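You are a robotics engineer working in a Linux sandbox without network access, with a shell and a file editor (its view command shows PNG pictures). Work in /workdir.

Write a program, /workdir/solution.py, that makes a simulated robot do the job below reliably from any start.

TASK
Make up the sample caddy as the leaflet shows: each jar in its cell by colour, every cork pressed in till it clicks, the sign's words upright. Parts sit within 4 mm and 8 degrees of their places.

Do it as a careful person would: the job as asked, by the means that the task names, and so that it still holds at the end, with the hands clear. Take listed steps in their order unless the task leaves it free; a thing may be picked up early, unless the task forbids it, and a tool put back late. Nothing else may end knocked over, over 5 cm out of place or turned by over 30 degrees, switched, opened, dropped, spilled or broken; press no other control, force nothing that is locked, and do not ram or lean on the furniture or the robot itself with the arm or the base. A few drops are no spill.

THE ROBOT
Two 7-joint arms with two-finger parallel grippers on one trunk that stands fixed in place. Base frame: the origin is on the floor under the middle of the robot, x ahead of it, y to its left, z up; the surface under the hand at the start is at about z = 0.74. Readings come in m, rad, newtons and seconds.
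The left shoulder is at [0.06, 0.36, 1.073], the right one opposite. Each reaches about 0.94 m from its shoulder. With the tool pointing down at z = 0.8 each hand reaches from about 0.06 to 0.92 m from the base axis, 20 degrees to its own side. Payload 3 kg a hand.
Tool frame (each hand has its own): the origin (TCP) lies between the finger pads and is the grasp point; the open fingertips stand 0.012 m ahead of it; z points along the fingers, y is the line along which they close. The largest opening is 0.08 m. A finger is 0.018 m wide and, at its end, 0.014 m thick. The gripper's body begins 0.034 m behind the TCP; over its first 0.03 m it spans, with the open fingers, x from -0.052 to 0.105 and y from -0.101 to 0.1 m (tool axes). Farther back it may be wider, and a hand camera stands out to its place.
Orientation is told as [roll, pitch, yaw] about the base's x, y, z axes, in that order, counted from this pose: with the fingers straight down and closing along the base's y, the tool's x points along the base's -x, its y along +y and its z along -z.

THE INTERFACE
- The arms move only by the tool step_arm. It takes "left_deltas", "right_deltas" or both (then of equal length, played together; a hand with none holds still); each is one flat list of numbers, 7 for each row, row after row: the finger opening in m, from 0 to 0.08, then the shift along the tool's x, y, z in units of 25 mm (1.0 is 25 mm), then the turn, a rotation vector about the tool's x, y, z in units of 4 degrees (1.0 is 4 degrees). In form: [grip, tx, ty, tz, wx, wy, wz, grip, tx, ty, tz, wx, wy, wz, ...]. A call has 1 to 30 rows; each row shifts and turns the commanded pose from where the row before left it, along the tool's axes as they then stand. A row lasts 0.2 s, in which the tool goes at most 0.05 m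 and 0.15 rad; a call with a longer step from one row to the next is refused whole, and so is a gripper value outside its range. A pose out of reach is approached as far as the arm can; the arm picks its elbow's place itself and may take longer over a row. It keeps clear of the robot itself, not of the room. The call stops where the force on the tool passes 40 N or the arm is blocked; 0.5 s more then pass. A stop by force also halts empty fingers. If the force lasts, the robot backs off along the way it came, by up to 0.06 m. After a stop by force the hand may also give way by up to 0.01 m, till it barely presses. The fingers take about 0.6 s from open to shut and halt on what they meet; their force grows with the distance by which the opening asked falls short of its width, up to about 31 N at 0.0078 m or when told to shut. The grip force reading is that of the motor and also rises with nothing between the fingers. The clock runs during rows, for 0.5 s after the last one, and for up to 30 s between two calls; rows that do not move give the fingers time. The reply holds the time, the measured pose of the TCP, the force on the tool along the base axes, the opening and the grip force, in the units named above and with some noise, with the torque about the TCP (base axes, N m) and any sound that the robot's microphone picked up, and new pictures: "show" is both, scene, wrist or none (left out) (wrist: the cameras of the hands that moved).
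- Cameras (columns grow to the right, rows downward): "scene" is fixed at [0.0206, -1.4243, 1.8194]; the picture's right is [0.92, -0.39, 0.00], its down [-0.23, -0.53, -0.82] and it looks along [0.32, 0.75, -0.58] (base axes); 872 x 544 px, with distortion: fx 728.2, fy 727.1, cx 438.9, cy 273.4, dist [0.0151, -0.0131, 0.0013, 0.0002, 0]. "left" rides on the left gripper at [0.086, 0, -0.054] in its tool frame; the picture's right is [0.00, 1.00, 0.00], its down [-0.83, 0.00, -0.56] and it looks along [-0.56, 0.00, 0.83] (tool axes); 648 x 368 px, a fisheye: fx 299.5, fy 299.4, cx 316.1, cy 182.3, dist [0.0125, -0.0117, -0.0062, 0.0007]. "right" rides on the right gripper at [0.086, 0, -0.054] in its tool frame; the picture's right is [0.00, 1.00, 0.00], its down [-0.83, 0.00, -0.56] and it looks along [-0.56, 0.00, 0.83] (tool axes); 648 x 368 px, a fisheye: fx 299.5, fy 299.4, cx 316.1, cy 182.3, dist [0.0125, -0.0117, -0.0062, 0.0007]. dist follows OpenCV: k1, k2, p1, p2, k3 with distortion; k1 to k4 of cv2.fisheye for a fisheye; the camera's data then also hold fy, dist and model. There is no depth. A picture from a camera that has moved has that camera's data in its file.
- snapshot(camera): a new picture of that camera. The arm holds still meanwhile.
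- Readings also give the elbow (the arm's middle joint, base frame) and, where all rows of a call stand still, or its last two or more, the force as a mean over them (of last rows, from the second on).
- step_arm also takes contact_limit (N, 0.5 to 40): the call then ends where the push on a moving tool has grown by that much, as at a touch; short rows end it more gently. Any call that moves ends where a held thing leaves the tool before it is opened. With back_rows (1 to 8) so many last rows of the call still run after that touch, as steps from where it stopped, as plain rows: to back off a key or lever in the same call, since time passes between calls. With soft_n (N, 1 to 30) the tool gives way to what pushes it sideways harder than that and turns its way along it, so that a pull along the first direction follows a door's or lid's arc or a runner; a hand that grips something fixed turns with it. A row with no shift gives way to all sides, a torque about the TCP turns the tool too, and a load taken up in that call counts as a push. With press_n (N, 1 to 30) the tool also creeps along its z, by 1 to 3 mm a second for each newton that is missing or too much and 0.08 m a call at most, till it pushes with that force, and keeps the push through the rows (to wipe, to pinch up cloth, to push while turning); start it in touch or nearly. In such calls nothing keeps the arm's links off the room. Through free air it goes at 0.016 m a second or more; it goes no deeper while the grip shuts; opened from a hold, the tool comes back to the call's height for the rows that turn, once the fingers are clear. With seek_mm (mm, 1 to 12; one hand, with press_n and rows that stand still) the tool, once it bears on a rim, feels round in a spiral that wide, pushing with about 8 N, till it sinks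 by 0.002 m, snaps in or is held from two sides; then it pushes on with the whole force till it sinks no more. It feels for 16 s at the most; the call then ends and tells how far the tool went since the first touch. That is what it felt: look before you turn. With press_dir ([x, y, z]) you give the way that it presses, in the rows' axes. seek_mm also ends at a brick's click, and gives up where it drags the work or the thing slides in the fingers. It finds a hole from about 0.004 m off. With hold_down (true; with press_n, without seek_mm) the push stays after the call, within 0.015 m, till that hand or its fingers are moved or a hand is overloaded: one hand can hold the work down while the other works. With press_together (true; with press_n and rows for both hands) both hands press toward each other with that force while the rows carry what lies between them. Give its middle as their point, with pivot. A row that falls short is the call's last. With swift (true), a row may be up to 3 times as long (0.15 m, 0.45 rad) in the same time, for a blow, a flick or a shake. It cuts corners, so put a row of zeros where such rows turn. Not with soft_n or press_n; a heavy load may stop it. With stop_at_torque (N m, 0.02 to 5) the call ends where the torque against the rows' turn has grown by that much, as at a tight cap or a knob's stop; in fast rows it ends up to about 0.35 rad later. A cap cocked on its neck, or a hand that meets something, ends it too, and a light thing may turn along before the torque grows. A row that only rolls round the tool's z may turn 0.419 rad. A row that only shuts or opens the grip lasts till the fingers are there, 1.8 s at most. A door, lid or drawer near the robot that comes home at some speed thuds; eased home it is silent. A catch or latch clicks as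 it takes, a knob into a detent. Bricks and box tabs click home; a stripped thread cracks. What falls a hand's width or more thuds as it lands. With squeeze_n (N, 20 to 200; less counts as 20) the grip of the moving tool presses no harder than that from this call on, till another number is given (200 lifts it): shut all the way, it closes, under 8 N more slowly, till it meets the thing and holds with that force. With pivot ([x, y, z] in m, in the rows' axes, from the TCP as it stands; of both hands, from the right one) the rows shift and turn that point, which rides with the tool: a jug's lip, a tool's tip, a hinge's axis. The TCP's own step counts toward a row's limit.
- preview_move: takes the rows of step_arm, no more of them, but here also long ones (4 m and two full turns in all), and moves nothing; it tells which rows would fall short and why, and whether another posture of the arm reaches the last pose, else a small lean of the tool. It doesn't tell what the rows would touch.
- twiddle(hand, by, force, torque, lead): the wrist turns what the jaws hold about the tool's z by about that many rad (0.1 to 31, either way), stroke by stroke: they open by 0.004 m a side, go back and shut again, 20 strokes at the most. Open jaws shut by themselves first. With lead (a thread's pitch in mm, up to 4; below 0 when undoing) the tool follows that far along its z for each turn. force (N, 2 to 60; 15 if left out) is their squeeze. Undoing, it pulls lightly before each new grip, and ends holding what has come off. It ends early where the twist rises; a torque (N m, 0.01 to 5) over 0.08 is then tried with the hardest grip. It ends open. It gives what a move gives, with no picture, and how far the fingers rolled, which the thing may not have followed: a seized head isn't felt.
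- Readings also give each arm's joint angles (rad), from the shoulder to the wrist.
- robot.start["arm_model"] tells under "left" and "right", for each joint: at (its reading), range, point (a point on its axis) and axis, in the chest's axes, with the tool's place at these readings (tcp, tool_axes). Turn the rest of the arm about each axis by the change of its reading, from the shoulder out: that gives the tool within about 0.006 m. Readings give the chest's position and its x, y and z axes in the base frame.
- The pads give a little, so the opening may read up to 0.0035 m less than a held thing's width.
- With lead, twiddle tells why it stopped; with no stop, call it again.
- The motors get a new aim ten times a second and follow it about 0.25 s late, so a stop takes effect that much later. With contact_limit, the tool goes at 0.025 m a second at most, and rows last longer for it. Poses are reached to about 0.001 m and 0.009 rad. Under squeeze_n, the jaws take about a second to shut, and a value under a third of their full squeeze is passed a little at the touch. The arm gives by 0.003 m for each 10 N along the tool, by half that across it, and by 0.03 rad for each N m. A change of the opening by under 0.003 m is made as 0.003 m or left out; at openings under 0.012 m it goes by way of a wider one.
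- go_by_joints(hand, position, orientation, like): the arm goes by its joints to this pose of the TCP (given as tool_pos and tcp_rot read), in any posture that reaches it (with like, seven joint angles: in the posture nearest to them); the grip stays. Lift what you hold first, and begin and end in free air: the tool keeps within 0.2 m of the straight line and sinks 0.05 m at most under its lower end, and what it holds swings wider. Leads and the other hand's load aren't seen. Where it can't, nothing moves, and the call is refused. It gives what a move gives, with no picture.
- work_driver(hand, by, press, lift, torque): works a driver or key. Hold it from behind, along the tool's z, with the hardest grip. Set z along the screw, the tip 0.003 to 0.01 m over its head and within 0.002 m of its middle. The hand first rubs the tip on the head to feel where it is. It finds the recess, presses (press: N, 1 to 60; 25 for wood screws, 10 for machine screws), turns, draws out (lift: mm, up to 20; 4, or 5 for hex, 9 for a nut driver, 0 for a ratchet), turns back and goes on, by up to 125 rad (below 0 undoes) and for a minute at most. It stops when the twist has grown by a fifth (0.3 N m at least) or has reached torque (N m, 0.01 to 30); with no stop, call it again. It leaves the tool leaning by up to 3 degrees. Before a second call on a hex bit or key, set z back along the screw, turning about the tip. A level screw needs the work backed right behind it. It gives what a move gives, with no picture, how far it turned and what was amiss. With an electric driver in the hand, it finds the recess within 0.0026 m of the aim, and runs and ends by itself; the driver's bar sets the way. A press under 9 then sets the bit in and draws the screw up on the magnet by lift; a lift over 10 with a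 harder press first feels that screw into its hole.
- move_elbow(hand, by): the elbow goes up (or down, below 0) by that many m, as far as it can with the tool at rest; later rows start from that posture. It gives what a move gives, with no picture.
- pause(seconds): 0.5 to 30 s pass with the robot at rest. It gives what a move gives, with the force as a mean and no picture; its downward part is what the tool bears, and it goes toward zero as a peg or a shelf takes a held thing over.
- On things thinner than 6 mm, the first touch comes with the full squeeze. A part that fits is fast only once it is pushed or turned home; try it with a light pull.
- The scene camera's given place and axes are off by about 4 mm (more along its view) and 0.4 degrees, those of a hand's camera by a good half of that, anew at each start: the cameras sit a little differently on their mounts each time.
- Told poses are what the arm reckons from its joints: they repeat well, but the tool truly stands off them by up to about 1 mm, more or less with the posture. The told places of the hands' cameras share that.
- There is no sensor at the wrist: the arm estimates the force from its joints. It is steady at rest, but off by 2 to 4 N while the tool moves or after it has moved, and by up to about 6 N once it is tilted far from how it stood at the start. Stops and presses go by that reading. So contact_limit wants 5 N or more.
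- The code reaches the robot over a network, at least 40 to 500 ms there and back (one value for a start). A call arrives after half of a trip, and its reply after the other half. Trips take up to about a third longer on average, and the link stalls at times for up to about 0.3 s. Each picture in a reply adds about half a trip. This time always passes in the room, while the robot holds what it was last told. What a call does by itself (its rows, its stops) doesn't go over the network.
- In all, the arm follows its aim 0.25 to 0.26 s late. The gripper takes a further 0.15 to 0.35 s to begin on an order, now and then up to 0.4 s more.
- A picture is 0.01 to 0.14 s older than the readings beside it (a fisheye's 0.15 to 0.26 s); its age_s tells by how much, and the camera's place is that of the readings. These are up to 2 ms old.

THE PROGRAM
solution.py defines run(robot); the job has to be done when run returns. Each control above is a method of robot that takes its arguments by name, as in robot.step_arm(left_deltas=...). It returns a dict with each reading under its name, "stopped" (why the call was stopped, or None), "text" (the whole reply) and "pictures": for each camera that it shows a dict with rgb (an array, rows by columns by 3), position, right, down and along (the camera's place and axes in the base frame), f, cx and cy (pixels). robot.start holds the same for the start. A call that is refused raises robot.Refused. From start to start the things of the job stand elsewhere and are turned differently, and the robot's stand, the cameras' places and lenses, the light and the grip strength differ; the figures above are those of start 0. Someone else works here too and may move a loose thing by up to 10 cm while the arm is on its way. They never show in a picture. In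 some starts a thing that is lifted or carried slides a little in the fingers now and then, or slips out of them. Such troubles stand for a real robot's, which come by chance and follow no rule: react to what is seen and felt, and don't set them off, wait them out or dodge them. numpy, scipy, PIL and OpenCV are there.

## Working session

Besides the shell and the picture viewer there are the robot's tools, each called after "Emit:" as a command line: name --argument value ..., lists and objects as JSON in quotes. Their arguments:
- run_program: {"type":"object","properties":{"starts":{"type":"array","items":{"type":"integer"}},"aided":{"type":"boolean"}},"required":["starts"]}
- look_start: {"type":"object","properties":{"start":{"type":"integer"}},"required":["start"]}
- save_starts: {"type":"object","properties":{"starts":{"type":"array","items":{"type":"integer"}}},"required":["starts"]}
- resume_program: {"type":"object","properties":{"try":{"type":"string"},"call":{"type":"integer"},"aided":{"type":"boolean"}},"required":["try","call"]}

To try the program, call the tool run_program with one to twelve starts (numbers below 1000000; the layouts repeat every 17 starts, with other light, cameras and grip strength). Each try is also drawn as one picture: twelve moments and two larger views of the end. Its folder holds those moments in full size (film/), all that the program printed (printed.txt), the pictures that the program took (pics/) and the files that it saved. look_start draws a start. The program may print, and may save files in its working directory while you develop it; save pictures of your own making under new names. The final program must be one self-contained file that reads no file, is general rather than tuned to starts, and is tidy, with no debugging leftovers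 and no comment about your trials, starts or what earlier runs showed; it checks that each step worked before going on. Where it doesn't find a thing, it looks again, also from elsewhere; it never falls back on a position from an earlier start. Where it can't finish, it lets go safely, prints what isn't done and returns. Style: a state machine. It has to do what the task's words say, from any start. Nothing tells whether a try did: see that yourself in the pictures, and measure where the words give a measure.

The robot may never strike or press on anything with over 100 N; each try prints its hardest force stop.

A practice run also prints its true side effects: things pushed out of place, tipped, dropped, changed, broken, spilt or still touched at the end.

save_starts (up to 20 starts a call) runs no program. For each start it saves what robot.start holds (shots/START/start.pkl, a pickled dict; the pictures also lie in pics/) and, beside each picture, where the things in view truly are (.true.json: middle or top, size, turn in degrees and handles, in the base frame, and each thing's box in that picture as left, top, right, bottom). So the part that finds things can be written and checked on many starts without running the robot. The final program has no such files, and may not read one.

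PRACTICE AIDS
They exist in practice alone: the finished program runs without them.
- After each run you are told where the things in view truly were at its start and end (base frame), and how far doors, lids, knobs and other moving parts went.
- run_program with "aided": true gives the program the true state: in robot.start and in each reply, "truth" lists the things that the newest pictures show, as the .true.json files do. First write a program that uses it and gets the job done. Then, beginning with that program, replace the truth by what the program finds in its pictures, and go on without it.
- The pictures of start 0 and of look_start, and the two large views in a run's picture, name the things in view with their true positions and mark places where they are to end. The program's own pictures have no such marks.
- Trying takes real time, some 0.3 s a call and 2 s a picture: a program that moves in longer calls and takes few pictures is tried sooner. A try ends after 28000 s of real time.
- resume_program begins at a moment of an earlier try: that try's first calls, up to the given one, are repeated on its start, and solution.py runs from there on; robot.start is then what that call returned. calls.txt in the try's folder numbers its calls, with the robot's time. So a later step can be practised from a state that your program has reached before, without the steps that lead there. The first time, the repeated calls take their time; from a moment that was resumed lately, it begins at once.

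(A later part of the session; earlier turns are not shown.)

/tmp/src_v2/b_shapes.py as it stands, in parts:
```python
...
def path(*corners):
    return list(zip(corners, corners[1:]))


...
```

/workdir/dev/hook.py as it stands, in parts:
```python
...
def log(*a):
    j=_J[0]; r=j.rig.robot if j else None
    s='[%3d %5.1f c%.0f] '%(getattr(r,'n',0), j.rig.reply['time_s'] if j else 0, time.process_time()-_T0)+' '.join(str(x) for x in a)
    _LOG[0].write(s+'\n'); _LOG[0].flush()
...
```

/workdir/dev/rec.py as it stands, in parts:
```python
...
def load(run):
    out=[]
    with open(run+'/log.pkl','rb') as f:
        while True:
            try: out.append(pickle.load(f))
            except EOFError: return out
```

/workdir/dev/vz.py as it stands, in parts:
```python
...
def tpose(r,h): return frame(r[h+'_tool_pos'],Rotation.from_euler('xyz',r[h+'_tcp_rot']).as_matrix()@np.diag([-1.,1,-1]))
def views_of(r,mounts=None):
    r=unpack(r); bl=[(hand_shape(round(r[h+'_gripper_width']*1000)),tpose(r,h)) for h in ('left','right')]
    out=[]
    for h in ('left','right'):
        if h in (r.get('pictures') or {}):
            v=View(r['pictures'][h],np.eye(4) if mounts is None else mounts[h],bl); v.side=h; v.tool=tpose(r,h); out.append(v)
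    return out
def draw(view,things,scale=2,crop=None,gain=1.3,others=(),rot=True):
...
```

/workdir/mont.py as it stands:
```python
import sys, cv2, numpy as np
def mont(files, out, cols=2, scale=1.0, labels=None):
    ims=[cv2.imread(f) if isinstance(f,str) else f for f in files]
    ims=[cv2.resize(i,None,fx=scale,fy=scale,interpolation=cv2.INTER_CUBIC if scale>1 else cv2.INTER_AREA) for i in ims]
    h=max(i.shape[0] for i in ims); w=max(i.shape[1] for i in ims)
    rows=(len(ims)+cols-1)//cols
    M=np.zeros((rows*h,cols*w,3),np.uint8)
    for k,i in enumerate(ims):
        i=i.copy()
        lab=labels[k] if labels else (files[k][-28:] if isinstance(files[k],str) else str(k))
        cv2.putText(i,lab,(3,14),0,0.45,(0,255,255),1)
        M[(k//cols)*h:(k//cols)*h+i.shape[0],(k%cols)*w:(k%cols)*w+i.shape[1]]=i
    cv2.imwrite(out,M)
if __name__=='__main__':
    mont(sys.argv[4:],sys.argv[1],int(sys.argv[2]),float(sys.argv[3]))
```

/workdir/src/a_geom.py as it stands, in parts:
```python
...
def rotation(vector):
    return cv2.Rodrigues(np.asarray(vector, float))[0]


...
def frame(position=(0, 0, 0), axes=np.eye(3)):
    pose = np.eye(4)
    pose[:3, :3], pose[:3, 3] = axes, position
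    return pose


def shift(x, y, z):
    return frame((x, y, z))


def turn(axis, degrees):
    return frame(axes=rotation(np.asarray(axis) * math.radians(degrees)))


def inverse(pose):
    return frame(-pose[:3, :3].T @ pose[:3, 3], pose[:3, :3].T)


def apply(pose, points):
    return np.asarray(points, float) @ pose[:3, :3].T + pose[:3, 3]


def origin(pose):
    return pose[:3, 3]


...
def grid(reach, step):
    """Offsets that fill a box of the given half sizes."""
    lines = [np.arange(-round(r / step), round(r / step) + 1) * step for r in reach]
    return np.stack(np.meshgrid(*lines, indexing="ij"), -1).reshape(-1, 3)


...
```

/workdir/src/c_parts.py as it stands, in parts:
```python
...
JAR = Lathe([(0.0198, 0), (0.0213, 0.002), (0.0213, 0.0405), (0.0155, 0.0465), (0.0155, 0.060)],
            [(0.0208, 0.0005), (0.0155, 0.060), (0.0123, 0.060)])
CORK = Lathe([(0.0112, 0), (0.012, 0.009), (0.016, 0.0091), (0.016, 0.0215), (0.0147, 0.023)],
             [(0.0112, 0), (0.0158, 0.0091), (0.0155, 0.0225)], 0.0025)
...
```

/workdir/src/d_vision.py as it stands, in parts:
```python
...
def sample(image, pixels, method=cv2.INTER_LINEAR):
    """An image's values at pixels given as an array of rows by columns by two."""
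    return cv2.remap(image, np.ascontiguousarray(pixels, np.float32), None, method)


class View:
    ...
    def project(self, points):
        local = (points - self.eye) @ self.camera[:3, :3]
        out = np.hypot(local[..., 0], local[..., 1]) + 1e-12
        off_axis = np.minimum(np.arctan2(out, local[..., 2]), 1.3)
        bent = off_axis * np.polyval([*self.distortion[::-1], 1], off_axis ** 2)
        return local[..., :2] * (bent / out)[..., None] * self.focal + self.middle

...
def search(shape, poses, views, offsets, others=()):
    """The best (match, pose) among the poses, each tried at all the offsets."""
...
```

```bash
cd /workdir && cat > /tmp/rel.py <<'E'
import sys,re,glob,numpy as np,collections
R=collections.defaultdict(list)
for d in sorted(glob.glob('runs/014_start*')):
    L=open(d+'/log.txt').read().split('\n'); cad=None; seen=set()
    for i,l in enumerate(L):
        m=re.search(r'see_caddy  \| vs truth \[(.*?)\]',l)
        if m: cad=np.array(m.group(1).split(),float)
        m=re.search(r'see_load 1 (.*) score ([\d.]+) slid \[(.*?)\].*vs truth \[(.*?)\].*was  ?\[(.*?)\]',l)
        if m and m.group(1) not in seen:
            seen.add(m.group(1))
            k=[k for k in('cork','jar','long','short','spoon','sign') if k in m.group(1)][0]
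            T,W=(np.array(m.group(j).split(),float) for j in(4,5))
            R[k].append(np.r_[(T-cad)[:2],(W-cad)[:2],np.array(m.group(3).split(),float),cad[:2],W[2]])
np.set_printoptions(precision=2,suppress=True,linewidth=150)
for k,v in R.items():
    v=np.array(v); print(k,len(v),'seen-cad',v[:,:2].mean(0),v[:,:2].std(0),'prior-cad',v[:,2:4].mean(0),v[:,2:4].std(0),'slid',v[:,4:7].mean(0),v[:,4:7].std(0),'cad',v[:,7:9].mean(0),v[:,7:9].std(0),'Wz',v[:,9].mean().round(2))
E
python3 /tmp/rel.py
cat > /tmp/slips.py <<'E'
exec(open('/workdir/dev/vz.py').read())
import pickle
for d in sorted(glob.glob('/workdir/runs/01[134]_start*')):
    if d.endswith('35') or not os.path.exists(d+'/log.pkl'): continue
    L=[]
    with open(d+'/log.pkl','rb') as f:
        while True:
            try: l=pickle.load(f)
            except EOFError: break
            l[2].pop('pictures',None); L.append(l)
    out=[]
    for h in('left','right'):
        ref=None
        for i,l in enumerate(L):
            r=l[2]
            if 'refused' in r: continue
            w=r[h+'_gripper_width']; g=r[h+'_grip_force']
            if g<10 or w<.001:
                if ref is not None and g>=10 and w<.001: out.append('%d %s LOST %s after %.0fs'%(i,h[0],ref[0][-8:],r['time_s']-ref[3]))
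                ref=None; continue
            T=tpose(r,h); tr=[t for t in r.get('truth',[]) if 'caddy' not in t['name']]
            if not tr: continue
            if ref is None:
                t=min(tr,key=lambda t:np.linalg.norm(origin(T)-t['centre']))
                if np.linalg.norm(origin(T)-t['centre'])<.07: ref=[t['name'],apply(inverse(T),t['centre']),t,r['time_s']]
                continue
            c=[t for t in tr if t['name']==ref[0]]
            if not c: continue
            t=min(c,key=lambda t:np.linalg.norm(apply(T,ref[1])-t['centre'])); e=(apply(inverse(T),t['centre'])-ref[1])*1000
            if np.linalg.norm(e)>40: continue
            if np.linalg.norm(e)>2.3 and not any(k in l[1] for k in('press_n',)):
                out.append('%d %s %s %s t%s after %.0fs%s'%(i,h[0],ref[0][-8:],np.round(e,1),t['tilt'],r['time_s']-ref[3],' c' if 'contact_limit' in l[1] else ''))
            if np.linalg.norm(e)>2.3: ref[1]=apply(inverse(T),t['centre'])
    print(d[-11:],'; '.join(out))
E
python3 /tmp/slips.py
```

```text
long 12 seen-cad [0.27 0.75] [0.57 0.35] prior-cad [0.28 0.59] [1.19 0.49] slid [-0.17  0.01 -0.04] [0.34 0.81 0.08] cad [-0.13 -0.37] [1.23 0.97] Wz -0.09
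short 23 seen-cad [1.3  0.26] [0.92 0.47] prior-cad [ 0.5  -0.02] [1.25 0.85] slid [-0.81  0.26  0.65] [1.46 0.74 1.68] cad [-0.15 -0.1 ] [1.14 0.85] Wz 0.07
jar 69 seen-cad [-0.14  0.11] [0.54 0.56] prior-cad [ 0.25 -0.12] [0.64 0.86] slid [ 0.44 -0.1  -0.08] [0.59 0.74 0.5 ] cad [ 0.02 -0.28] [0.63 0.84] Wz 0.07
cork 40 seen-cad [0.76 1.03] [1.04 0.96] prior-cad [0.16 0.25] [0.72 0.86] slid [-1.45 -0.14 -0.01] [0.66 0.69 0.12] cad [-0.16 -0.22] [1.08 0.89] Wz -0.48
spoon 11 seen-cad [-0.2   2.06] [0.38 0.99] prior-cad [0.11 0.35] [0.98 0.36] slid [-1.72  0.3   0.  ] [0.83 0.86 0.  ] cad [ 0.16 -0.42] [1.11 0.72] Wz -0.08
sign 11 seen-cad [ 0.05 -1.77] [0.3  1.36] prior-cad [-0.04 -1.57] [0.76 1.16] slid [0.06 0.1  0.52] [1.59 0.6  1.44] cad [-0.01  0.35] [0.66 1.03] Wz -0.56
/011_start0 
011_start11 
011_start13 148 l LOST mple jar after 2s; 171 l LOST mple jar after 2s; 328 l LOST der sign after 332s; 84 r  divider [-0.6 -0.7  2.3] t0 after 5s; 238 r  stopper [-1.3  0.6  3.2] t2 after 4s; 258 r  stopper [ -3.3   0.1 -14.7] t0 after 1s; 259 r  stopper [-0.9 -1.3 -5. ] t0 after 2s; 260 r  stopper [-0.1  1.1 -3.7] t0 after 3s; 261 r  stopper [ -2.   -0.2 -11.4] t0 after 4s c; 274 r  stopper [-1.1  0.3  2.8] t1 after 4s
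011_start16 221 r  stopper [ -0.7  -0.8 -18.5] t0 after 1s; 222 r  stopper [-1.5  0.7 -6.3] t0 after 2s; 223 r  stopper [ 0.2 -0.7 -3.2] t0 after 2s; 224 r  stopper [  0.8   0.3 -12. ] t0 after 4s c; 292 r  stopper [  0.7  -0.5 -18.7] t0 after 1s; 293 r  stopper [-1.2  0.4 -5.2] t0 after 2s; 294 r  stopper [ 2.1  0.  -3.2] t0 after 2s; 295 r  stopper [  0.1   0.2 -12.2] t0 after 4s c
/011_start2 
/011_start4 
/011_start5 276 r  stopper [ 1.7 -1.2 -5.8] t0 after 1s; 277 r  stopper [-0.8  0.8 -4.2] t0 after 2s; 278 r  stopper [  0.8  -0.3 -10.2] t0 after 3s c; 343 r  stopper [ -1.3  -0.8 -18.9] t0 after 1s; 344 r  stopper [ 1.  -0.7 -5.4] t0 after 2s; 345 r  stopper [ 0.1  0.2 -3.3] t0 after 2s; 346 r  stopper [  0.4  -0.4 -12.5] t0 after 4s c
/011_start9 
/013_start1 
013_start16 
/013_start2 
/013_start3 
014_start34 264 r  stopper [-0.9  1.2 -5.7] t0 after 1s; 265 r  stopper [ 0.4 -0.  -3.4] t0 after 2s; 266 r  stopper [  0.3  -0.8 -11.8] t0 after 3s c
014_start38 308 r  stopper [-0.8  0.3  3.4] t0 after 4s; 327 r  stopper [0.9 1.5 2.2] t0 after 5s; 355 r  stopper [ -1.2   0.9 -15.4] t0 after 1s; 356 r  stopper [-0.4  0.4 -7. ] t0 after 2s; 357 r  stopper [ 1.8 -0.4 -2.9] t0 after 3s; 358 r  stopper [ -0.4  -0.1 -11.9] t0 after 4s c
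014_start40 329 r  stopper [ -0.8   1.2 -16.4] t0 after 1s; 330 r  stopper [-0.6 -0.3 -6.3] t0 after 2s; 331 r  stopper [ 0.7 -0.6 -2.8] t0 after 3s; 332 r  stopper [  0.3  -0.4 -12.1] t0 after 4s c
014_start41 94 r  divider [ 2.3  0.4 -0.6] t1 after 7s; 310 r mple jar [-1.4 -0.6 -4. ] t0 after 1s; 311 r mple jar [ 0.1 -0.4 -5.4] t0 after 2s; 312 r mple jar [  0.1   0.4 -10.2] t0 after 4s c
014_start42 215 r mple jar [-1.1 -1.1 -5.1] t0 after 1s; 216 r mple jar [ 0.5  0.4 -3.8] t0 after 2s; 217 r mple jar [-0.5  0.5 -4. ] t0 after 3s c; 323 r  stopper [ -2.6   1.3 -18.1] t0 after 1s; 324 r  stopper [-0.  -1.3 -4.2] t0 after 2s; 325 r  stopper [ 0.8  1.6 -4.4] t0 after 3s; 326 r  stopper [ -0.   -0.8 -11.7] t0 after 4s c
014_start44 133 l LOST mple jar after 2s; 210 r mple jar [-0.9 -1.5 -4.8] t0 after 1s; 211 r mple jar [ 1.  -0.1 -4.8] t0 after 2s; 212 r mple jar [ -0.4   0.8 -10.7] t0 after 3s c; 311 r mple jar [-0.2 -0.2 -3.6] t0 after 1s; 312 r mple jar [ 1.6  0.3 -4.6] t0 after 2s
014_start45 193 l mple jar [ 0.2 -0.3  5. ] t0 after 5s; 243 l LOST mple jar after 2s; 329 l LOST mple jar after 2s; 70 r  divider [-1.5  1.8 -0.1] t0 after 6s; 90 r LOST  divider after 3s
014_start46 241 r LOST  stopper after 3s; 338 r mple jar [-1.2 -0.9 -5.7] t0 after 1s; 339 r mple jar [ 1.7  0.9 -2.9] t0 after 2s; 340 r mple jar [ -0.   -0.4 -12.5] t0 after 3s c
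014_start47 63 r  divider [-0.   0.2  3.3] t0 after 5s
014_start48 595 l der sign [-1.7 -1.6  0.5] t5 after 31s; 613 l der sign [ 1.8  1.6 -0. ] t0 after 66s c
014_start49 263 r mple jar [-0.7  0.4 -5.2] t0 after 1s; 264 r mple jar [ 0.7 -0.1 -3.9] t0 after 2s; 265 r mple jar [ -0.1  -0.  -11.9] t0 after 3s c; 280 r  stopper [-0.8 -1.7 -5. ] t0 after 1s; 281 r  stopper [ 0.6  1.4 -4.2] t0 after 2s; 282 r  stopper [  0.2  -0.1 -12. ] t0 after 3s c
```

```bash
cd /workdir && sh() { awk -v a=$2 -v b=$3 '{n=$0; sub(/^\[ */,"",n); n=n+0; if(n>=a&&n<=b) print}' runs/014_start$1/log.txt | sed -E 's/ c[0-9]+\]/]/; s/err \[[^]]*\] \[[^]]*\] //; s/F \[[^]]*\] //; s/ +/ /g' | cut -c1-${4:-170}; }; declare -f sh > dev/sh.sh; sh 49 306 338; echo; sh 35 355 378
```

```text
[306 693.2] play r 2 [374.2 31.2 875.5] w 0.0 j3 0.1 
[306 693.2] < tamp -0.0011999999999999789
[306 693.2] == check cork of the orange jar
[307 695.6] play r 3 L [381.9 36.4 914.4] w 80.0 j3 0.1 
[307 695.6] settle 0.83 [406.8 15.4 740.0] tilt 0.0 yaw -89.2 moved [-0.1 0.1 0.0]
[307 695.6] see_caddy | vs truth [-2.2 -1.6 0.0] tilt 0 yaw -89.0
[307 695.6] settle 0.75 [373.7 31.0 805.0] tilt 0.0 yaw -89.2 moved [-1.1 -0.2 0.0]
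[307 695.6] == pick_cork cork of the purple jar
[307 695.6] == take cork of the purple jar
[308 699.8] play r 13 L [774.8 -43.5 820.9] w 80.0 j3 0.1 
[308 699.8] round 0.69 [774.2 -48.8 747.6] tilt 23.3 yaw -90.1
[308 699.8] settle 0.55 [774.4 -50.5 740.0] tilt 0.0 yaw -0.0 moved [-0.2 2.9 0.0]
[308 699.8] see_round cork of the purple jar False [774.2 -48.8 747.6] tilt 23.3 yaw -90.1 | vs truth [-1.4 -1.3 2.2] tilt 94 yaw -172.0
[309 703.2] play r 11 L [767.4 -48.9 855.5] w 80.0 j3 0.3 
[309 703.2] round 0.69 [773.5 -64.5 756.6] tilt 92.4 yaw -99.7
[309 703.2] settle 0.54 [774.5 -50.6 740.0] tilt 0.0 yaw -0.0 moved [0.3 2.4 0.0]
[309 703.2] see_round cork of the purple jar False [773.5 -64.5 756.6] tilt 92.4 yaw -99.7 | vs truth [-1.8 -1.0 0.2] tilt 94 yaw -172.0
[310 707.1] play r 12 L [775.3 -45.6 819.9] w 80.0 j3 0.1 
[310 707.1] round 0.70 [773.4 -64.7 756.1] tilt 93.4 yaw -98.8
[310 707.1] settle 0.54 [774.0 -51.3 740.0] tilt 0.0 yaw 0.0 moved [0.1 2.0 0.0]
[310 707.1] see_round cork of the purple jar False [773.4 -64.7 756.1] tilt 93.4 yaw -98.8 | vs truth [-2.0 -1.2 -0.6] tilt 94 yaw -172.0
[311 708.9] play r 1 [774.5 -46.0 789.7] w 48.0 j3 0.1 
[312 710.9] play r 3 {'contact_limit': 9} [774.7 -47.4 759.6] w 48.0 j3 0.1 
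[313 712.7] play r 1 [774.8 -47.4 759.6] w 30.4 j3 0.1 
[313 712.7] == insert cork of the purple jar
[313 712.7] == stand_up cork of the purple jar
[313 712.7] > set_down
[314 717.4] play r 16 [416.6 -340.0 774.5] w 30.4 j3 0.0 | vs truth [-0.4 -1.6 -1.0] tilt 90 yaw -177.0
[315 718.8] play r 2 {'contact_limit': 6} [415.7 -339.8 760.6] w 30.4 j3 0.0 | vs truth [-0.3 -1.4 0.1] tilt 90 yaw -177.0
[316 720.1] play r 1 [415.5 -339.8 760.3] w 42.2 j3 0.0 
[317 721.3] play r 2 [415.0 -339.9 829.9] w 42.2 j3 0.1 
[317 721.3] < set_down 
[317 721.3] == take cork of the purple jar
[318 729.2] play r 28 L [415.7 -330.1 821.1] w 80.0 j3 -0.6 
[318 729.2] round 0.78 [416.2 -355.8 756.1] tilt 93.1 yaw -80.9
[318 729.2] settle 0.55 [415.1 -340.7 740.0] tilt 0.0 yaw -0.0 moved [-0.2 3.7 0.0]
[318 729.2] see_round cork of the purple jar False [416.2 -355.8 756.1] tilt 93.1 yaw -80.9 | vs truth [-1.6 -1.4 -0.5] tilt 94 yaw -171.0
[319 732.6] play r 11 L [423.2 -348.7 854.0] w 80.0 j3 -0.6 
[319 732.6] round 0.76 [416.3 -355.0 756.9] tilt 93.7 yaw -81.3
[319 732.6] settle 0.53 [415.2 -341.3 740.0] tilt 0.0 yaw 0.0 moved [-0.3 2.3 0.0]
[319 732.6] see_round cork of the purple jar False [416.3 -355.0 756.9] tilt 93.7 yaw -81.3 | vs truth [-1.5 -0.6 0.2] tilt 94 yaw -171.0
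[320 738.2] play r 20 L [414.1 -324.0 820.0] w 80.0 j3 -0.5 
[320 738.2] round 0.70 [416.6 -355.3 756.2] tilt 94.0 yaw -81.4
[320 738.2] settle 0.54 [415.9 -343.4 740.0] tilt 0.0 yaw -0.0 moved [0.2 0.5 0.0]
[320 738.2] see_round cork of the purple jar False [416.6 -355.3 756.2] tilt 94.0 yaw -81.4 | vs truth [-1.3 -0.9 -0.6] tilt 94 yaw -171.0
[321 740.0] play r 1 [414.6 -332.0 789.6] w 48.0 j3 -0.6 
[322 742.0] play r 3 {'contact_limit': 9} [415.7 -338.6 761.0] w 48.0 j3 -0.6 
[323 743.8] play r 1 [415.6 -338.5 761.0] w 30.4 j3 -0.6 
[323 743.8] == insert cork of the purple jar
[323 743.8] == stand_up cork of the purple jar
[323 743.8] > set_down
[324 746.1] play r 5 [415.4 -340.5 778.4] w 30.4 j3 -0.5 | vs truth [-0.6 -0.5 -1.6] tilt 90 yaw 178.0
[325 747.5] play r 2 {'contact_limit': 6} [415.3 -340.3 761.6] w 30.4 j3 -0.5 | vs truth [-0.7 -0.3 -1.4] tilt 90 yaw 178.0
[326 748.7] play r 1 [415.3 -340.2 761.6] w 42.4 j3 -0.5 
[327 749.9] play r 2 [415.9 -328.8 830.3] w 42.4 j3 -0.6 
[327 749.9] < set_down 
[327 749.9] == take cork of the purple jar
[328 757.4] play r 28 L [415.8 -330.1 820.0] w 80.0 j3 -0.9 
[328 757.4] round 0.77 [414.9 -356.8 755.9] tilt 92.5 yaw -99.6
[328 757.4] settle 0.54 [415.8 -341.8 740.0] tilt 0.0 yaw 0.0 moved [0.2 3.5 0.0]
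[328 757.4] see_round cork of the purple jar False [414.9 -356.8 755.9] tilt 92.5 yaw -99.6 | vs truth [-2.4 -2.4 -0.7] tilt 94 yaw -178.0
[329 760.8] play r 11 L [424.0 -350.1 853.6] w 80.0 j3 -0.9 
[329 760.8] round 0.75 [414.8 -355.9 756.8] tilt 92.9 yaw -99.2
[329 760.8] settle 0.51 [415.5 -342.9 740.0] tilt 0.0 yaw 0.0 moved [-0.2 1.6 0.0]
[329 760.8] see_round cork of the purple jar False [414.8 -355.9 756.8] tilt 92.9 yaw -99.2 | vs truth [-2.3 -1.5 0.2] tilt 94 yaw -178.0
[330 766.1] play r 19 L [418.1 -325.6 820.2] w 80.0 j3 -0.8 
[330 766.1] round 0.70 [414.8 -355.8 756.6] tilt 92.6 yaw -99.7
[330 766.1] settle 0.53 [415.7 -342.9 740.0] tilt 0.0 yaw 0.0 moved [-0.0 1.5 0.0]
[330 766.1] see_round cork of the purple jar False [414.8 -355.8 756.6] tilt 92.6 yaw -99.7 | vs truth [-2.2 -1.3 0.1] tilt 94 yaw -178.0
[331 767.9] play r 1 [417.3 -332.4 791.0] w 48.0 j3 -0.7 
[332 769.9] play r 3 {'contact_limit': 9} [416.6 -339.4 761.6] w 48.0 j3 -0.6 
[333 771.7] play r 1 [416.5 -339.4 761.6] w 30.4 j3 -0.6 
[333 771.7] == insert cork of the purple jar
[333 771.7] == stand_up cork of the purple jar
[333 771.7] > set_down
[334 774.0] play r 5 [415.6 -340.9 777.0] w 30.4 j3 -0.6 | vs truth [-0.4 -0.6 0.3] tilt 91 yaw -176.0
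[335 775.7] play r 2 {'contact_limit': 6} [415.1 -340.3 761.6] w 30.4 j3 -0.5 | vs truth [-0.9 -1.0 -0.1] tilt 91 yaw -176.0
[335 775.7] TEXT ['stopped in row 2 (right hand): TOUCH']
[336 777.1] play r 1 [415.1 -340.3 761.6] w 42.2 j3 -0.5 
[337 778.4] play r 2 [415.1 -328.8 830.2] w 42.2 j3 -0.9 
[337 778.4] < set_down 
[337 778.4] == take cork of the purple jar
[338 785.9] play r 28 L [415.5 -330.3 820.6] w 80.0 j3 -1.2 
[338 785.9] round 0.79 [414.2 -356.7 755.8] tilt 92.6 yaw -78.7
[338 785.9] settle 0.55 [413.5 -341.3 740.0] tilt 0.0 yaw -0.0 moved [-0.2 3.9 0.0]
[338 785.9] see_round cork of the purple jar False [414.2 -356.7 755.8] tilt 92.6 yaw -78.7 | vs truth [-2.3 -1.3 -0.8] tilt 94 yaw -174.0

[355 830.8] play r 2 L [642.8 -200.7 821.4] w 31.9 j3 0.1 
[355 830.8] settle 0.71 [778.0 -201.8 748.0] tilt 0.0 yaw -90.2 moved [-0.0 -0.6 0.0]
[355 830.8] < slide_rack 
[355 830.8] == find cork of the purple jar
[356 835.5] play r 15 L [517.1 13.2 945.7] w 80.0 j3 -0.0 
[357 839.4] play r 14 L [545.5 -25.5 945.9] w 80.0 j3 0.1 
[357 839.4] round 0.33 [348.3 13.6 760.9] tilt 91.9 yaw -39.9
[357 839.4] round 0.63 [555.4 -0.7 756.2] tilt 93.5 yaw -82.0
[357 839.4] round 0.44 [790.9 -135.6 761.0] tilt 92.6 yaw -0.5
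[357 839.4] round 0.52 [472.2 117.0 758.5] tilt 61.7 yaw -99.9
[357 839.4] round 0.39 [454.9 -319.3 749.7] tilt 62.2 yaw 100.0
[357 839.4] round 0.40 [687.2 -274.2 749.1] tilt 62.6 yaw 120.0
[357 839.4] round 0.41 [642.8 -123.8 762.4] tilt 175.5 yaw 180.0
[357 839.4] round 0.37 [490.0 -111.1 742.9] tilt 4.9 yaw -0.1
[357 839.4] round 0.34 [727.1 -125.1 766.7] tilt 177.5 yaw -180.0
[357 839.4] round 0.40 [435.2 106.0 751.7] tilt 20.3 yaw 90.0
[357 839.4] round 0.00 [397.0 137.0 740.0] tilt 0.0 yaw 0.0
[357 839.4] round 0.36 [638.3 -243.4 752.7] tilt 60.7 yaw 19.8
[357 839.4] cork 0.63 [555.4 -0.7 756.2] tilt 93.5 yaw -82.0
[357 839.4] cork 0.37 [490.0 -111.1 742.9] tilt 4.9 yaw -0.1
[357 839.4] cork 0.33 [348.3 13.6 760.9] tilt 91.9 yaw -39.9
[357 839.4] cork 0.00 [397.0 137.0 740.0] tilt 0.0 yaw 0.0
[357 839.4] == pick_cork cork of the purple jar
[357 839.4] == take cork of the purple jar
[358 851.8] play r 17 L [553.8 14.6 818.9] w 80.0 j3 0.3 
[358 851.8] round 0.55 [556.5 -1.4 756.7] tilt 93.9 yaw -81.2
[358 851.8] settle 0.31 [554.3 13.2 740.0] tilt 0.0 yaw 0.0 moved [-1.0 3.2 0.0]
[358 851.8] see_round cork of the purple jar False [556.5 -1.4 756.7] tilt 93.9 yaw -81.2 
[359 854.3] play r 7 L [522.8 26.0 852.9] w 80.0 j3 0.5 
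[359 854.3] round 0.66 [556.3 -1.2 756.5] tilt 93.8 yaw -81.4
[359 854.3] settle 0.39 [554.9 12.3 740.0] tilt 0.0 yaw -0.0 moved [-0.4 2.1 0.0]
[359 854.3] see_round cork of the purple jar False [556.3 -1.2 756.5] tilt 93.8 yaw -81.4 
[360 857.8] play r 7 L [554.0 14.9 819.0] w 80.0 j3 0.3 
[360 857.8] round 0.65 [556.0 -1.3 756.4] tilt 93.5 yaw -81.3
[360 857.8] settle 0.35 [555.2 12.2 740.0] tilt 0.0 yaw 0.0 moved [0.0 2.0 0.0]
[360 857.8] see_round cork of the purple jar False [556.0 -1.3 756.4] tilt 93.5 yaw -81.3 
[361 859.5] play r 1 [554.4 12.2 789.4] w 38.7 j3 0.3 
[362 861.4] play r 3 {'contact_limit': 9} [554.6 10.9 758.7] w 38.7 j3 0.3 
[363 862.7] play r 1 [554.6 10.8 758.7] w 22.6 j3 0.3 
[363 862.7] == insert cork of the purple jar
[363 862.7] == stand_up cork of the purple jar
[363 862.7] > set_down
[364 866.5] play r 12 [409.3 -265.2 773.1] w 22.6 j3 0.2 
[365 868.2] play r 2 {'contact_limit': 6} [409.4 -265.5 758.1] w 22.6 j3 0.1 
[365 868.2] TEXT ['stopped in row 2 (right hand): TOUCH']
[366 869.5] play r 1 [409.4 -265.5 758.1] w 34.6 j3 0.1 
[367 870.6] play r 2 [409.0 -265.2 827.1] w 34.6 j3 0.5 
[367 870.6] < set_down 
[367 870.6] == take cork of the purple jar
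[368 875.7] play r 15 L [409.2 -250.1 819.0] w 79.7 j3 0.3 
[368 875.7] round 0.73 [405.0 -259.2 746.7] tilt 20.6 yaw -45.2
[368 875.7] settle 0.58 [407.4 -261.7 740.0] tilt 0.0 yaw 0.0 moved [0.8 1.2 0.0]
[368 875.7] see_round cork of the purple jar False [405.0 -259.2 746.7] tilt 20.6 yaw -45.2 
[369 879.1] play r 11 L [398.7 -258.5 854.5] w 79.7 j3 0.3 
[369 879.1] round 0.66 [407.9 -275.3 756.5] tilt 92.3 yaw -80.7
[369 879.1] settle 0.58 [407.4 -261.8 740.0] tilt 0.0 yaw 0.0 moved [-0.0 2.1 0.0]
[369 879.1] see_round cork of the purple jar False [407.9 -275.3 756.5] tilt 92.3 yaw -80.7 
[370 882.7] play r 11 L [406.6 -245.5 819.5] w 79.7 j3 0.3 
[370 882.7] round 0.66 [408.2 -275.2 756.5] tilt 92.1 yaw -80.1
[370 882.7] settle 0.55 [407.6 -261.7 740.0] tilt 0.0 yaw 0.0 moved [-0.1 2.0 0.0]
[370 882.7] see_round cork of the purple jar False [408.2 -275.2 756.5] tilt 92.1 yaw -80.1 
[371 884.4] play r 1 [406.6 -252.2 789.9] w 47.7 j3 0.2 
[372 886.4] play r 3 {'contact_limit': 9} [406.6 -258.1 760.7] w 47.7 j3 0.1 
[373 888.2] play r 1 [406.6 -258.2 760.8] w 30.6 j3 0.1 
[373 888.2] == insert cork of the purple jar
[373 888.2] == stand_up cork of the purple jar
[373 888.2] > set_down
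[374 890.5] play r 5 [409.8 -259.3 775.7] w 30.6 j3 0.2 
[375 892.1] play r 2 {'contact_limit': 6} [409.8 -259.8 760.8] w 30.6 j3 0.1 
[375 892.1] TEXT ['stopped in row 2 (right hand): TOUCH']
[376 893.5] play r 1 [409.8 -259.8 760.9] w 42.5 j3 0.1 
[377 894.6] play r 2 [409.3 -248.1 829.5] w 42.5 j3 0.3 
[377 894.6] < set_down 
[377 894.6] == take cork of the purple jar
[378 896.9] play r 3 L [408.6 -249.4 820.1] w 80.0 j3 0.3 
[378 896.9] round 0.69 [404.5 -259.4 747.5] tilt 25.0 yaw -44.8
[378 896.9] settle 0.55 [409.7 -262.5 740.0] tilt 0.0 yaw 0.0 moved [2.5 0.9 0.0]
[378 896.9] see_round cork of the purple jar False [404.5 -259.4 747.5] tilt 25.0 yaw -44.8 
```

```bash
cd /workdir && . dev/sh.sh; sh 46 268 284 | grep -v "round 0.[0-4]"; echo; sh 40 168 180 | grep -v "round 0.[0-3]"
```

```text
[268 656.2] play r 13 [414.1 -345.2 774.5] w 30.5 j3 0.0 
[269 657.9] play r 2 {'contact_limit': 6} [414.4 -345.4 759.5] w 30.5 j3 0.0 
[269 657.9] TEXT ['stopped in row 2 (right hand): TOUCH']
[270 659.0] play r 1 [414.3 -345.5 759.5] w 42.3 j3 0.0 
[271 660.2] play r 2 [414.1 -345.2 829.0] w 42.3 j3 0.1 
[271 660.2] < set_down 
[271 660.2] == pick_cork cork of the green jar
[271 660.2] == take cork of the green jar
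[272 663.7] play r 10 L [716.5 -352.0 829.0] w 80.1 j3 -0.0 
[272 663.7] round 0.53 [717.3 -347.9 743.8] tilt 19.6 yaw -135.0
[272 663.7] TROUBLE the cork of the green jar is not where it was
[272 663.7] == recover cork of the green jar
[273 666.7] play r 6 {'contact_limit': 25} [716.1 -352.2 879.1] w 80.1 j3 -0.0 
[273 666.7] == find cork of the green jar
[274 670.1] play r 12 L [690.4 -328.1 945.7] w 80.1 j3 -0.3 
[275 674.0] play r 14 L [690.5 -375.1 946.0] w 80.1 j3 -0.1 
[275 674.0] round 0.53 [537.7 -260.8 743.6] tilt 0.2 yaw 0.0
[275 674.0] round 0.73 [718.0 -351.8 747.8] tilt 0.9 yaw -0.0
[275 674.0] round 0.62 [537.5 -207.5 740.0] tilt 0.0 yaw 0.0
[275 674.0] round 0.65 [651.3 -302.7 742.9] tilt 15.8 yaw 179.9
[275 674.0] round 0.55 [833.4 -103.9 749.5] tilt 60.5 yaw 19.9
[275 674.0] round 0.58 [853.4 -189.8 750.9] tilt 67.2 yaw 180.0
[275 674.0] cork 0.73 [718.0 -351.8 747.8] tilt 0.9 yaw -0.0
[275 674.0] cork 0.43 [541.2 -101.9 748.7] tilt 60.1 yaw -60.0
[275 674.0] == pick_cork cork of the green jar
[275 674.0] == take cork of the green jar
[276 683.0] play r 9 L [542.6 -221.9 828.2] w 80.1 j3 0.1 
[276 683.0] TROUBLE the cork of the green jar is not where it was
[276 683.0] == recover cork of the green jar
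[277 685.9] play r 6 {'contact_limit': 25} [542.3 -221.8 878.3] w 80.1 j3 0.1 
[277 685.9] == find cork of the green jar
[278 689.7] play r 14 L [508.9 -200.4 945.7] w 80.1 j3 0.1 
[279 693.7] play r 14 L [522.1 -245.3 945.8] w 80.1 j3 0.0 
[279 693.7] round 0.77 [539.5 -264.7 747.6] tilt 0.9 yaw 0.0
[279 693.7] round 0.62 [642.9 -308.1 739.8] tilt 2.0 yaw 0.0
[279 693.7] round 0.74 [542.0 -215.5 747.7] tilt 1.3 yaw 0.0
[279 693.7] round 0.53 [731.9 -352.0 755.1] tilt 55.9 yaw 180.0
[279 693.7] round 0.54 [834.6 -242.0 739.3] tilt 1.1 yaw -0.0
[279 693.7] round 0.51 [341.0 -43.0 763.0] tilt 180.0 yaw 180.0
[279 693.7] cork 0.77 [539.5 -264.7 747.6] tilt 0.9 yaw 0.0
[279 693.7] cork 0.74 [542.0 -215.5 747.7] tilt 1.3 yaw 0.0
[279 693.7] cork 0.53 [731.9 -352.0 755.1] tilt 55.9 yaw 180.0
[279 693.7] cork 0.24 [804.5 -230.5 751.7] tilt 19.6 yaw 0.0
[279 693.7] == pick_cork cork of the green jar
[279 693.7] == take cork of the green jar
[280 704.0] play r 6 L [539.8 -265.5 828.3] w 80.1 j3 0.0 
[280 704.0] TROUBLE the cork of the green jar is not where it was
[280 704.0] == recover cork of the green jar
[281 706.9] play r 6 {'contact_limit': 25} [539.7 -265.0 878.0] w 80.1 j3 0.0 
[281 706.9] == find cork of the green jar
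[282 710.5] play r 13 L [507.2 -247.0 945.2] w 80.1 j3 -0.0 
[283 714.5] play r 14 L [516.5 -293.0 945.2] w 80.1 j3 -0.1 
[283 714.5] round 0.77 [539.7 -264.7 747.7] tilt 0.8 yaw -0.0
[283 714.5] round 0.68 [643.3 -307.6 740.0] tilt 3.4 yaw 0.0
[283 714.5] round 0.76 [542.1 -215.3 748.1] tilt 1.6 yaw 0.0
[283 714.5] round 0.59 [715.5 -353.2 744.4] tilt 22.9 yaw 135.0
[283 714.5] round 0.50 [744.6 -244.1 761.9] tilt 176.6 yaw -180.0
[283 714.5] round 0.50 [741.6 -105.8 739.5] tilt 8.4 yaw 0.2
[283 714.5] round 0.54 [690.9 -105.1 742.7] tilt 20.9 yaw -45.1
[283 714.5] cork 0.77 [539.7 -264.7 747.7] tilt 0.8 yaw -0.0
[283 714.5] cork 0.76 [542.1 -215.3 748.1] tilt 1.6 yaw 0.0
[283 714.5] cork 0.50 [741.6 -105.8 739.5] tilt 8.4 yaw 0.2
[283 714.5] cork 0.45 [789.2 -241.7 739.6] tilt 1.2 yaw 0.0
[283 714.5] cork 0.35 [829.9 -357.6 757.2] tilt 91.4 yaw -0.2
[283 714.5] == pick_cork cork of the green jar
[283 714.5] == take cork of the green jar
[284 724.5] play r 6 L [543.2 -217.7 827.9] w 80.1 j3 -0.1 
[284 724.5] TROUBLE the cork of the green jar is not where it was
[284 724.5] == recover cork of the green jar

[168 372.3] play l 1 [428.9 -14.5 813.0] w 41.1 j3 -0.0 
[169 373.4] play l 2 [428.6 -14.0 862.4] w 41.1 j3 -0.0 
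[169 373.4] == press red jar
[169 373.4] == check red jar
[170 375.7] play l 3 L [434.9 -20.8 881.2] w 80.0 j3 -0.0 
[170 375.7] settle 0.88 [410.4 17.9 740.0] tilt 0.0 yaw -89.8 moved [-0.1 -0.0 0.0]
[170 375.7] see_caddy | vs truth [-0.6 -0.1 0.0] tilt 0 yaw -90.0
[170 375.7] settle 0.76 [428.5 -15.4 754.0] tilt 0.0 yaw -89.8 moved [1.0 -0.3 0.0]
[170 375.7] == take yellow jar
[171 380.8] play l 19 L [792.4 515.6 822.7] w 80.0 j3 -0.0 
[171 380.8] round 0.44 [799.4 530.0 761.8] tilt 89.9 yaw -101.2
[171 380.8] TROUBLE the yellow jar is not where it was
[171 380.8] == recover yellow jar
[172 383.7] play l 6 {'contact_limit': 25} [792.8 515.1 873.2] w 80.0 j3 -0.0 
[172 383.7] == find yellow jar
[173 386.0] play l 7 L [737.8 494.4 946.4] w 80.0 j3 -0.2 
[174 390.4] play l 17 L [771.5 476.9 946.5] w 80.0 j3 -0.5 
[174 390.4] round 0.76 [796.9 473.9 760.5] tilt 89.7 yaw 99.6
[174 390.4] == take yellow jar
[175 396.2] play l 22 L [794.7 514.8 821.9] w 80.0 j3 0.0 
[175 396.2] round 0.44 [800.0 530.0 760.8] tilt 89.1 yaw -99.4
[175 396.2] TROUBLE the yellow jar is not where it was
[175 396.2] == recover yellow jar
[176 399.1] play l 6 {'contact_limit': 25} [794.8 514.9 871.8] w 80.0 j3 0.0 
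[176 399.1] == find yellow jar
[177 401.4] play l 7 L [738.5 493.0 946.2] w 80.0 j3 -0.1 
[178 405.8] play l 17 L [772.6 475.1 947.1] w 80.0 j3 -0.4 
[178 405.8] round 0.77 [796.9 473.8 760.9] tilt 89.8 yaw 96.4
[178 405.8] == take yellow jar
[179 411.6] play l 22 L [794.9 514.2 822.3] w 80.0 j3 0.1 
[179 411.6] round 0.45 [799.8 532.4 764.4] tilt 90.2 yaw 89.1
[179 411.6] TROUBLE the yellow jar is not where it was
[179 411.6] == recover yellow jar
[180 414.5] play l 6 {'contact_limit': 25} [795.0 514.1 871.8] w 80.0 j3 0.1 
[180 414.5] == find yellow jar
```

```bash
cd /workdir && . dev/sh.sh; sh 48 193 197 | grep -E "cork 0|==|TROU"; echo; sh 48 283 324 | grep -E "cork 0|==|TROU|see_round| round 0.[5-9]"
```

```text
[193 458.5] == find cork of the red jar

[283 683.5] == find cork of the blue jar
[290 700.2] round 0.73 [783.8 -389.6 742.2] tilt 10.5 yaw 90.2
[290 700.2] round 0.52 [827.5 -68.7 756.8] tilt 59.2 yaw -0.0
[290 700.2] cork 0.33 [431.9 244.6 757.8] tilt 62.1 yaw -60.0
[290 700.2] TROUBLE the cork of the blue jar is not found
[290 700.2] == recover cork of the blue jar
[290 700.2] == find cork of the blue jar
[294 719.5] round 0.75 [785.8 -389.5 742.4] tilt 11.5 yaw 135.0
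[294 719.5] round 0.53 [827.8 -67.8 749.5] tilt 62.6 yaw -0.0
[294 719.5] round 0.51 [736.6 -88.2 754.9] tilt 70.1 yaw -0.0
[294 719.5] cork 0.17 [824.5 -230.2 753.8] tilt 62.1 yaw -60.0
[294 719.5] TROUBLE the cork of the blue jar is not found
[294 719.5] == recover cork of the blue jar
[294 719.5] == find cork of the blue jar
[308 764.2] round 0.82 [432.4 -40.1 740.6] tilt 3.9 yaw -0.1
[308 764.2] round 0.60 [832.6 -158.4 750.4] tilt 63.7 yaw 0.0
[308 764.2] cork 0.82 [432.4 -40.1 740.6] tilt 3.9 yaw -0.1
[308 764.2] cork 0.25 [416.3 221.8 753.5] tilt 61.8 yaw 100.1
[308 764.2] == pick_cork cork of the blue jar
[308 764.2] == take cork of the blue jar
[319 801.4] round 0.83 [435.6 -36.2 740.2] tilt 2.0 yaw -0.0
[319 801.4] TROUBLE the cork of the blue jar is not where it was
[319 801.4] == recover cork of the blue jar
[320 804.5] == find cork of the blue jar
[322 811.7] round 0.59 [744.2 -160.0 743.1] tilt 25.7 yaw -0.1
[322 811.7] cork 0.28 [663.9 -37.1 748.9] tilt 60.4 yaw -160.0
[322 811.7] TROUBLE the cork of the blue jar is not found
[322 811.7] == recover cork of the blue jar
[322 811.7] == find cork of the blue jar
```

```bash
cd /workdir && cat >> dev/vz.py <<'E'
import pickle
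def loadn(run,upto=10**9):
    out=[]
    with open('/workdir/runs/'+run+'/log.pkl','rb') as f:
        while len(out)<=upto:
            try: l=pickle.load(f)
            except EOFError: break
            if 'refused' not in l[2]: out.append(l)
    return out
import re
def mounts_of(run):
    """mounts from the log (order of calibration read from the preceding play line)"""
    L=open('/workdir/runs/'+run+'/log.txt').read().split('\n'); M={}; side=None
    for l in L:
        m=re.search(r'play (\w) ',l)
        if m: side={'l':'left','r':'right'}[m.group(1)]
        m=re.search(r'mount \[(.*?)\] \[(.*?)\]',l)
        if m: M[side]=frame(np.array(m.group(1).split(),float)/1000,rotation(np.radians(np.array(m.group(2).split(),float))))
    return M
E
cat > /tmp/a.py <<'E'
exec(open('/workdir/dev/vz.py').read())
ims=[]
L=loadn('014_start46',285); M=mounts_of('014_start46')
v=views_of(L[280][2],M)[0]; ims.append(draw(v,[(CORK,shift(.5395,-.2647,.748))],scale=1.5,crop=(300,220)))
v=views_of(L[279][2],M)[0]; ims.append(draw(v,[(CORK,shift(.5395,-.2647,.748))],scale=1.5,crop=(300,220)))
L=loadn('014_start40',176); M=mounts_of('014_start40')
v=views_of(L[175][2],M)[0]; P=shift(.7969,.4739,.761)@turn(Z,90)@turn(Y,90); ims.append(draw(v,[(JAR,P)],scale=1.5,crop=(300,220)))
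L=loadn('014_start48',320); M=mounts_of('014_start48')
v=views_of(L[319][2],M)[0]; P=shift(.4356,-.0362,.740); ims.append(draw(v,[(CORK,P)],scale=1.5,crop=(300,220)))
c=sample(v.smooth,v.project(apply(P,CORK.centre+grid([.008]*3,.004))[None]))/255; print(np.percentile(cv2.cvtColor(c,cv2.COLOR_RGB2HSV)[0],[10,50,90],axis=0))
cv2.imwrite('/workdir/v/a.png',np.vstack([np.hstack(ims[:2]),np.hstack(ims[2:])]))
E
python3 /tmp/a.py
```

```text
[[48.0617  0.2872  0.578 ]
 [48.7536  0.3016  0.6348]
 [49.4424  0.3251  0.6716]]
```

View /workdir/v/a.png

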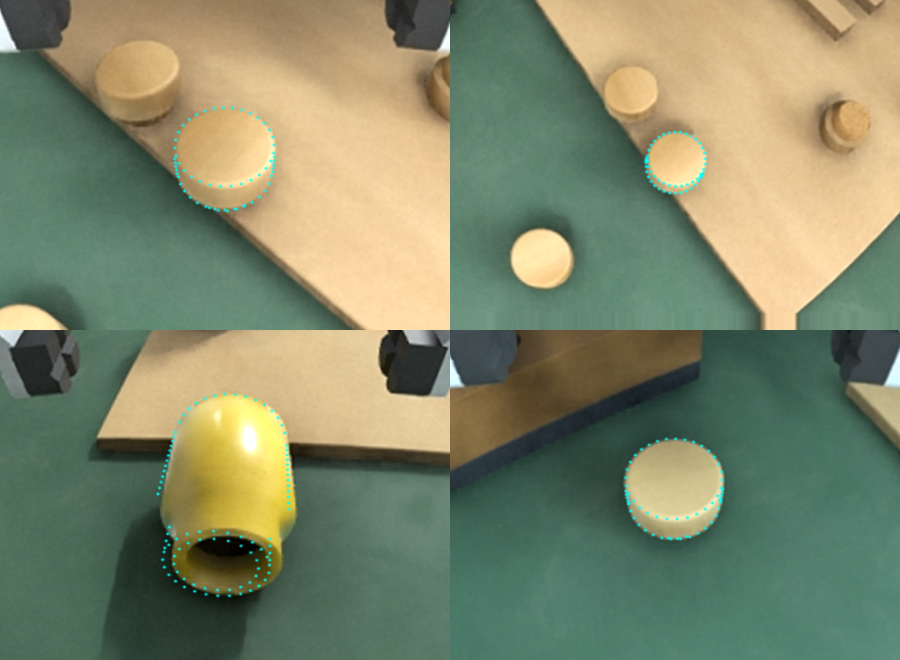

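```bash
cd /workdir && . dev/sh.sh; sh 41 183 200 230| grep -v "settle\|see_caddy"; python3 - <<'E'
exec(open('/workdir/dev/vz.py').read())
L=loadn('014_start41',200)
for i in range(186,197):
    r=L[i][2]; print(i,L[i][0],r['left_joint angles'],r['left_elbow'],r['stopped'])
print(L[0][2]['arm_model']['left']['range'])
E
```

```text
[183 413.3] play l 1 [377.9 86.3 859.8] w 30.0 j3 -0.3 | vs truth [0.1 -1.2 0.8] tilt 0 yaw -64.0
[184 414.2] play l 1 [379.2 87.3 856.0] w 30.0 j3 -0.3 | vs truth [-0.6 -1.2 1.0] tilt 0 yaw -64.0
[184 414.2] > sink
[185 417.1] play l 5 {'contact_limit': 6} [379.6 87.1 813.5] w 30.0 j3 -0.3 | vs truth [-0.3 -1.4 0.5] tilt 0 yaw -64.0
[185 417.1] TEXT ['stopped in row 5 (left hand): TOUCH']
[185 417.1] < sink 
[186 418.4] play l 1 [379.6 87.1 813.5] w 40.0 j3 -0.3 
[187 419.5] play l 2 [379.8 87.6 863.4] w 40.0 j3 -0.4 
[187 419.5] == press purple jar
[187 419.5] == check purple jar
[188 421.5] play l 3 L [385.1 80.8 881.6] w 80.1 j3 -0.4 
[188 421.5] == find cork of the red jar
[188 421.5] > pass_sign
[189 425.0] play l 11 [393.7 311.7 981.9] w 80.1 j3 -0.6 
[189 425.0] TEXT ['the left forearm leant on something, up to 24 N', 'stopped in row 10 (left hand): the arm was blocked;']
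[189 425.0] TROUBLE stopped in row 10 (left hand): the arm was blocked; the commanded pose is now the measured one
[189 425.0] == recover cork of the red jar
[189 425.0] == find cork of the red jar
[189 425.0] > pass_sign
[190 427.4] play l 5 [397.6 358.4 1004.8] w 80.1 j3 -0.6 
[190 427.4] TEXT ['the left forearm leant on something, up to 32 N', 'stopped in row 5 (left hand): the arm was blocked (forearm on something outside);']
[190 427.4] TROUBLE stopped in row 5 (left hand): the arm was blocked (forearm on something outside); the commanded pose is now the measured one
[190 427.4] == recover cork of the red jar
[190 427.4] == find cork of the red jar
[190 427.4] > pass_sign
[191 428.8] play l 3 [399.4 390.3 1020.2] w 80.1 j3 -0.6 
[192 432.2] play r 13 [459.5 -28.7 1005.7] w 2.5 j3 -0.2 | vs truth [0.5 7.3 -5.2] tilt 1 yaw -90.0
[193 434.8] play l 11 L [397.3 299.2 1032.7] w 29.4 j3 -0.5 
[193 434.8] TEXT ['the left forearm leant on something, up to 19 N', 'stopped in row 5 (left hand): the arm was blocked;']
[193 434.8] TROUBLE stopped in row 5 (left hand): the arm was blocked; the commanded pose is now the measured one
[193 434.8] == recover cork of the red jar
[193 434.8] == find cork of the red jar
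[193 434.8] > pass_sign
[194 436.6] play l 5 [399.0 390.5 1019.1] w 29.4 j3 -0.6 
[195 438.0] play r 3 [460.0 -28.8 1005.6] w 2.5 j3 -0.2 | vs truth [1.0 7.2 -5.3] tilt 1 yaw -90.0
[196 439.7] play l 11 L [398.1 311.9 1029.9] w 29.4 j3 -0.5 
[196 439.7] TEXT ['the left forearm leant on something, up to 18 N', 'stopped in row 5 (left hand): the arm was blocked;']
[196 439.7] TROUBLE stopped in row 5 (left hand): the arm was blocked; the commanded pose is now the measured one
[196 439.7] == recover cork of the red jar
[196 439.7] == find cork of the red jar
[196 439.7] > pass_sign
[197 441.4] play l 4 [399.8 390.2 1020.3] w 29.4 j3 -0.6 
[198 442.8] play r 3 [459.9 -28.9 1005.5] w 2.5 j3 -0.2 | vs truth [0.9 7.1 -5.4] tilt 1 yaw -90.0
[199 444.5] play l 11 L [397.9 307.1 1030.8] w 29.4 j3 -0.5 
[199 444.5] TEXT ['the left forearm leant on something, up to 23 N', 'stopped in row 5 (left hand): the arm was blocked;']
[199 444.5] TROUBLE stopped in row 5 (left hand): the arm was blocked; the commanded pose is now the measured one
[199 444.5] == recover cork of the red jar
[199 444.5] == find cork of the red jar
[199 444.5] > pass_sign
[200 446.4] play l 5 [400.2 389.9 1019.8] w 29.4 j3 -0.6 
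186 step_arm [1.061, 0.216, -0.305, 2.653, 0.244, 0.276, -0.251] [0.152, 0.2461, 1.365] None
187 step_arm [1.107, 0.045, -0.393, 2.676, 0.045, 0.41, -0.108] [0.1289, 0.2931, 1.385] None
188 step_arm [1.105, 0.012, -0.394, 2.641, 0.014, 0.487, 0.003] [0.124, 0.3029, 1.388] None
189 step_arm [0.66, -0.618, -0.565, 2.834, -0.4, 0.883, -0.511] [-0.0131, 0.4719, 1.371] stopped in row 10 (left hand): the arm was blocked; the commanded pose is now the measured one
190 step_arm [0.534, -0.665, -0.553, 2.796, -0.396, 0.972, -0.696] [-0.0379, 0.469, 1.3649] stopped in row 5 (left hand): the arm was blocked (forearm on something outside); the commanded pose is now the measured one
191 step_arm [0.494, -0.702, -0.585, 2.763, -0.429, 1.031, -0.789] [-0.0521, 0.472, 1.3589] None
192 step_arm [0.494, -0.7, -0.585, 2.763, -0.429, 1.03, -0.789] [-0.0509, 0.4721, 1.359] None
193 step_arm [0.649, -0.705, -0.515, 2.765, -0.274, 0.995, -0.771] [-0.0352, 0.4828, 1.3601] stopped in row 5 (left hand): the arm was blocked; the commanded pose is now the measured one
194 step_arm [0.475, -0.689, -0.569, 2.763, -0.41, 1.026, -0.812] [-0.0513, 0.467, 1.3609] None
195 step_arm [0.475, -0.688, -0.569, 2.763, -0.41, 1.026, -0.81] [-0.0501, 0.4672, 1.361] None
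196 step_arm [0.625, -0.705, -0.524, 2.768, -0.291, 0.998, -0.777] [-0.0379, 0.4821, 1.3601] stopped in row 5 (left hand): the arm was blocked; the commanded pose is now the measured one
[[-2.86234, 2.86234], [-1.72788, 1.72788], [-2.86234, 2.86234], [0.10472, 3.03687], [-2.86234, 2.86234], [-0.57596, 3.12414], [-3.64774, 2.07694]]
```

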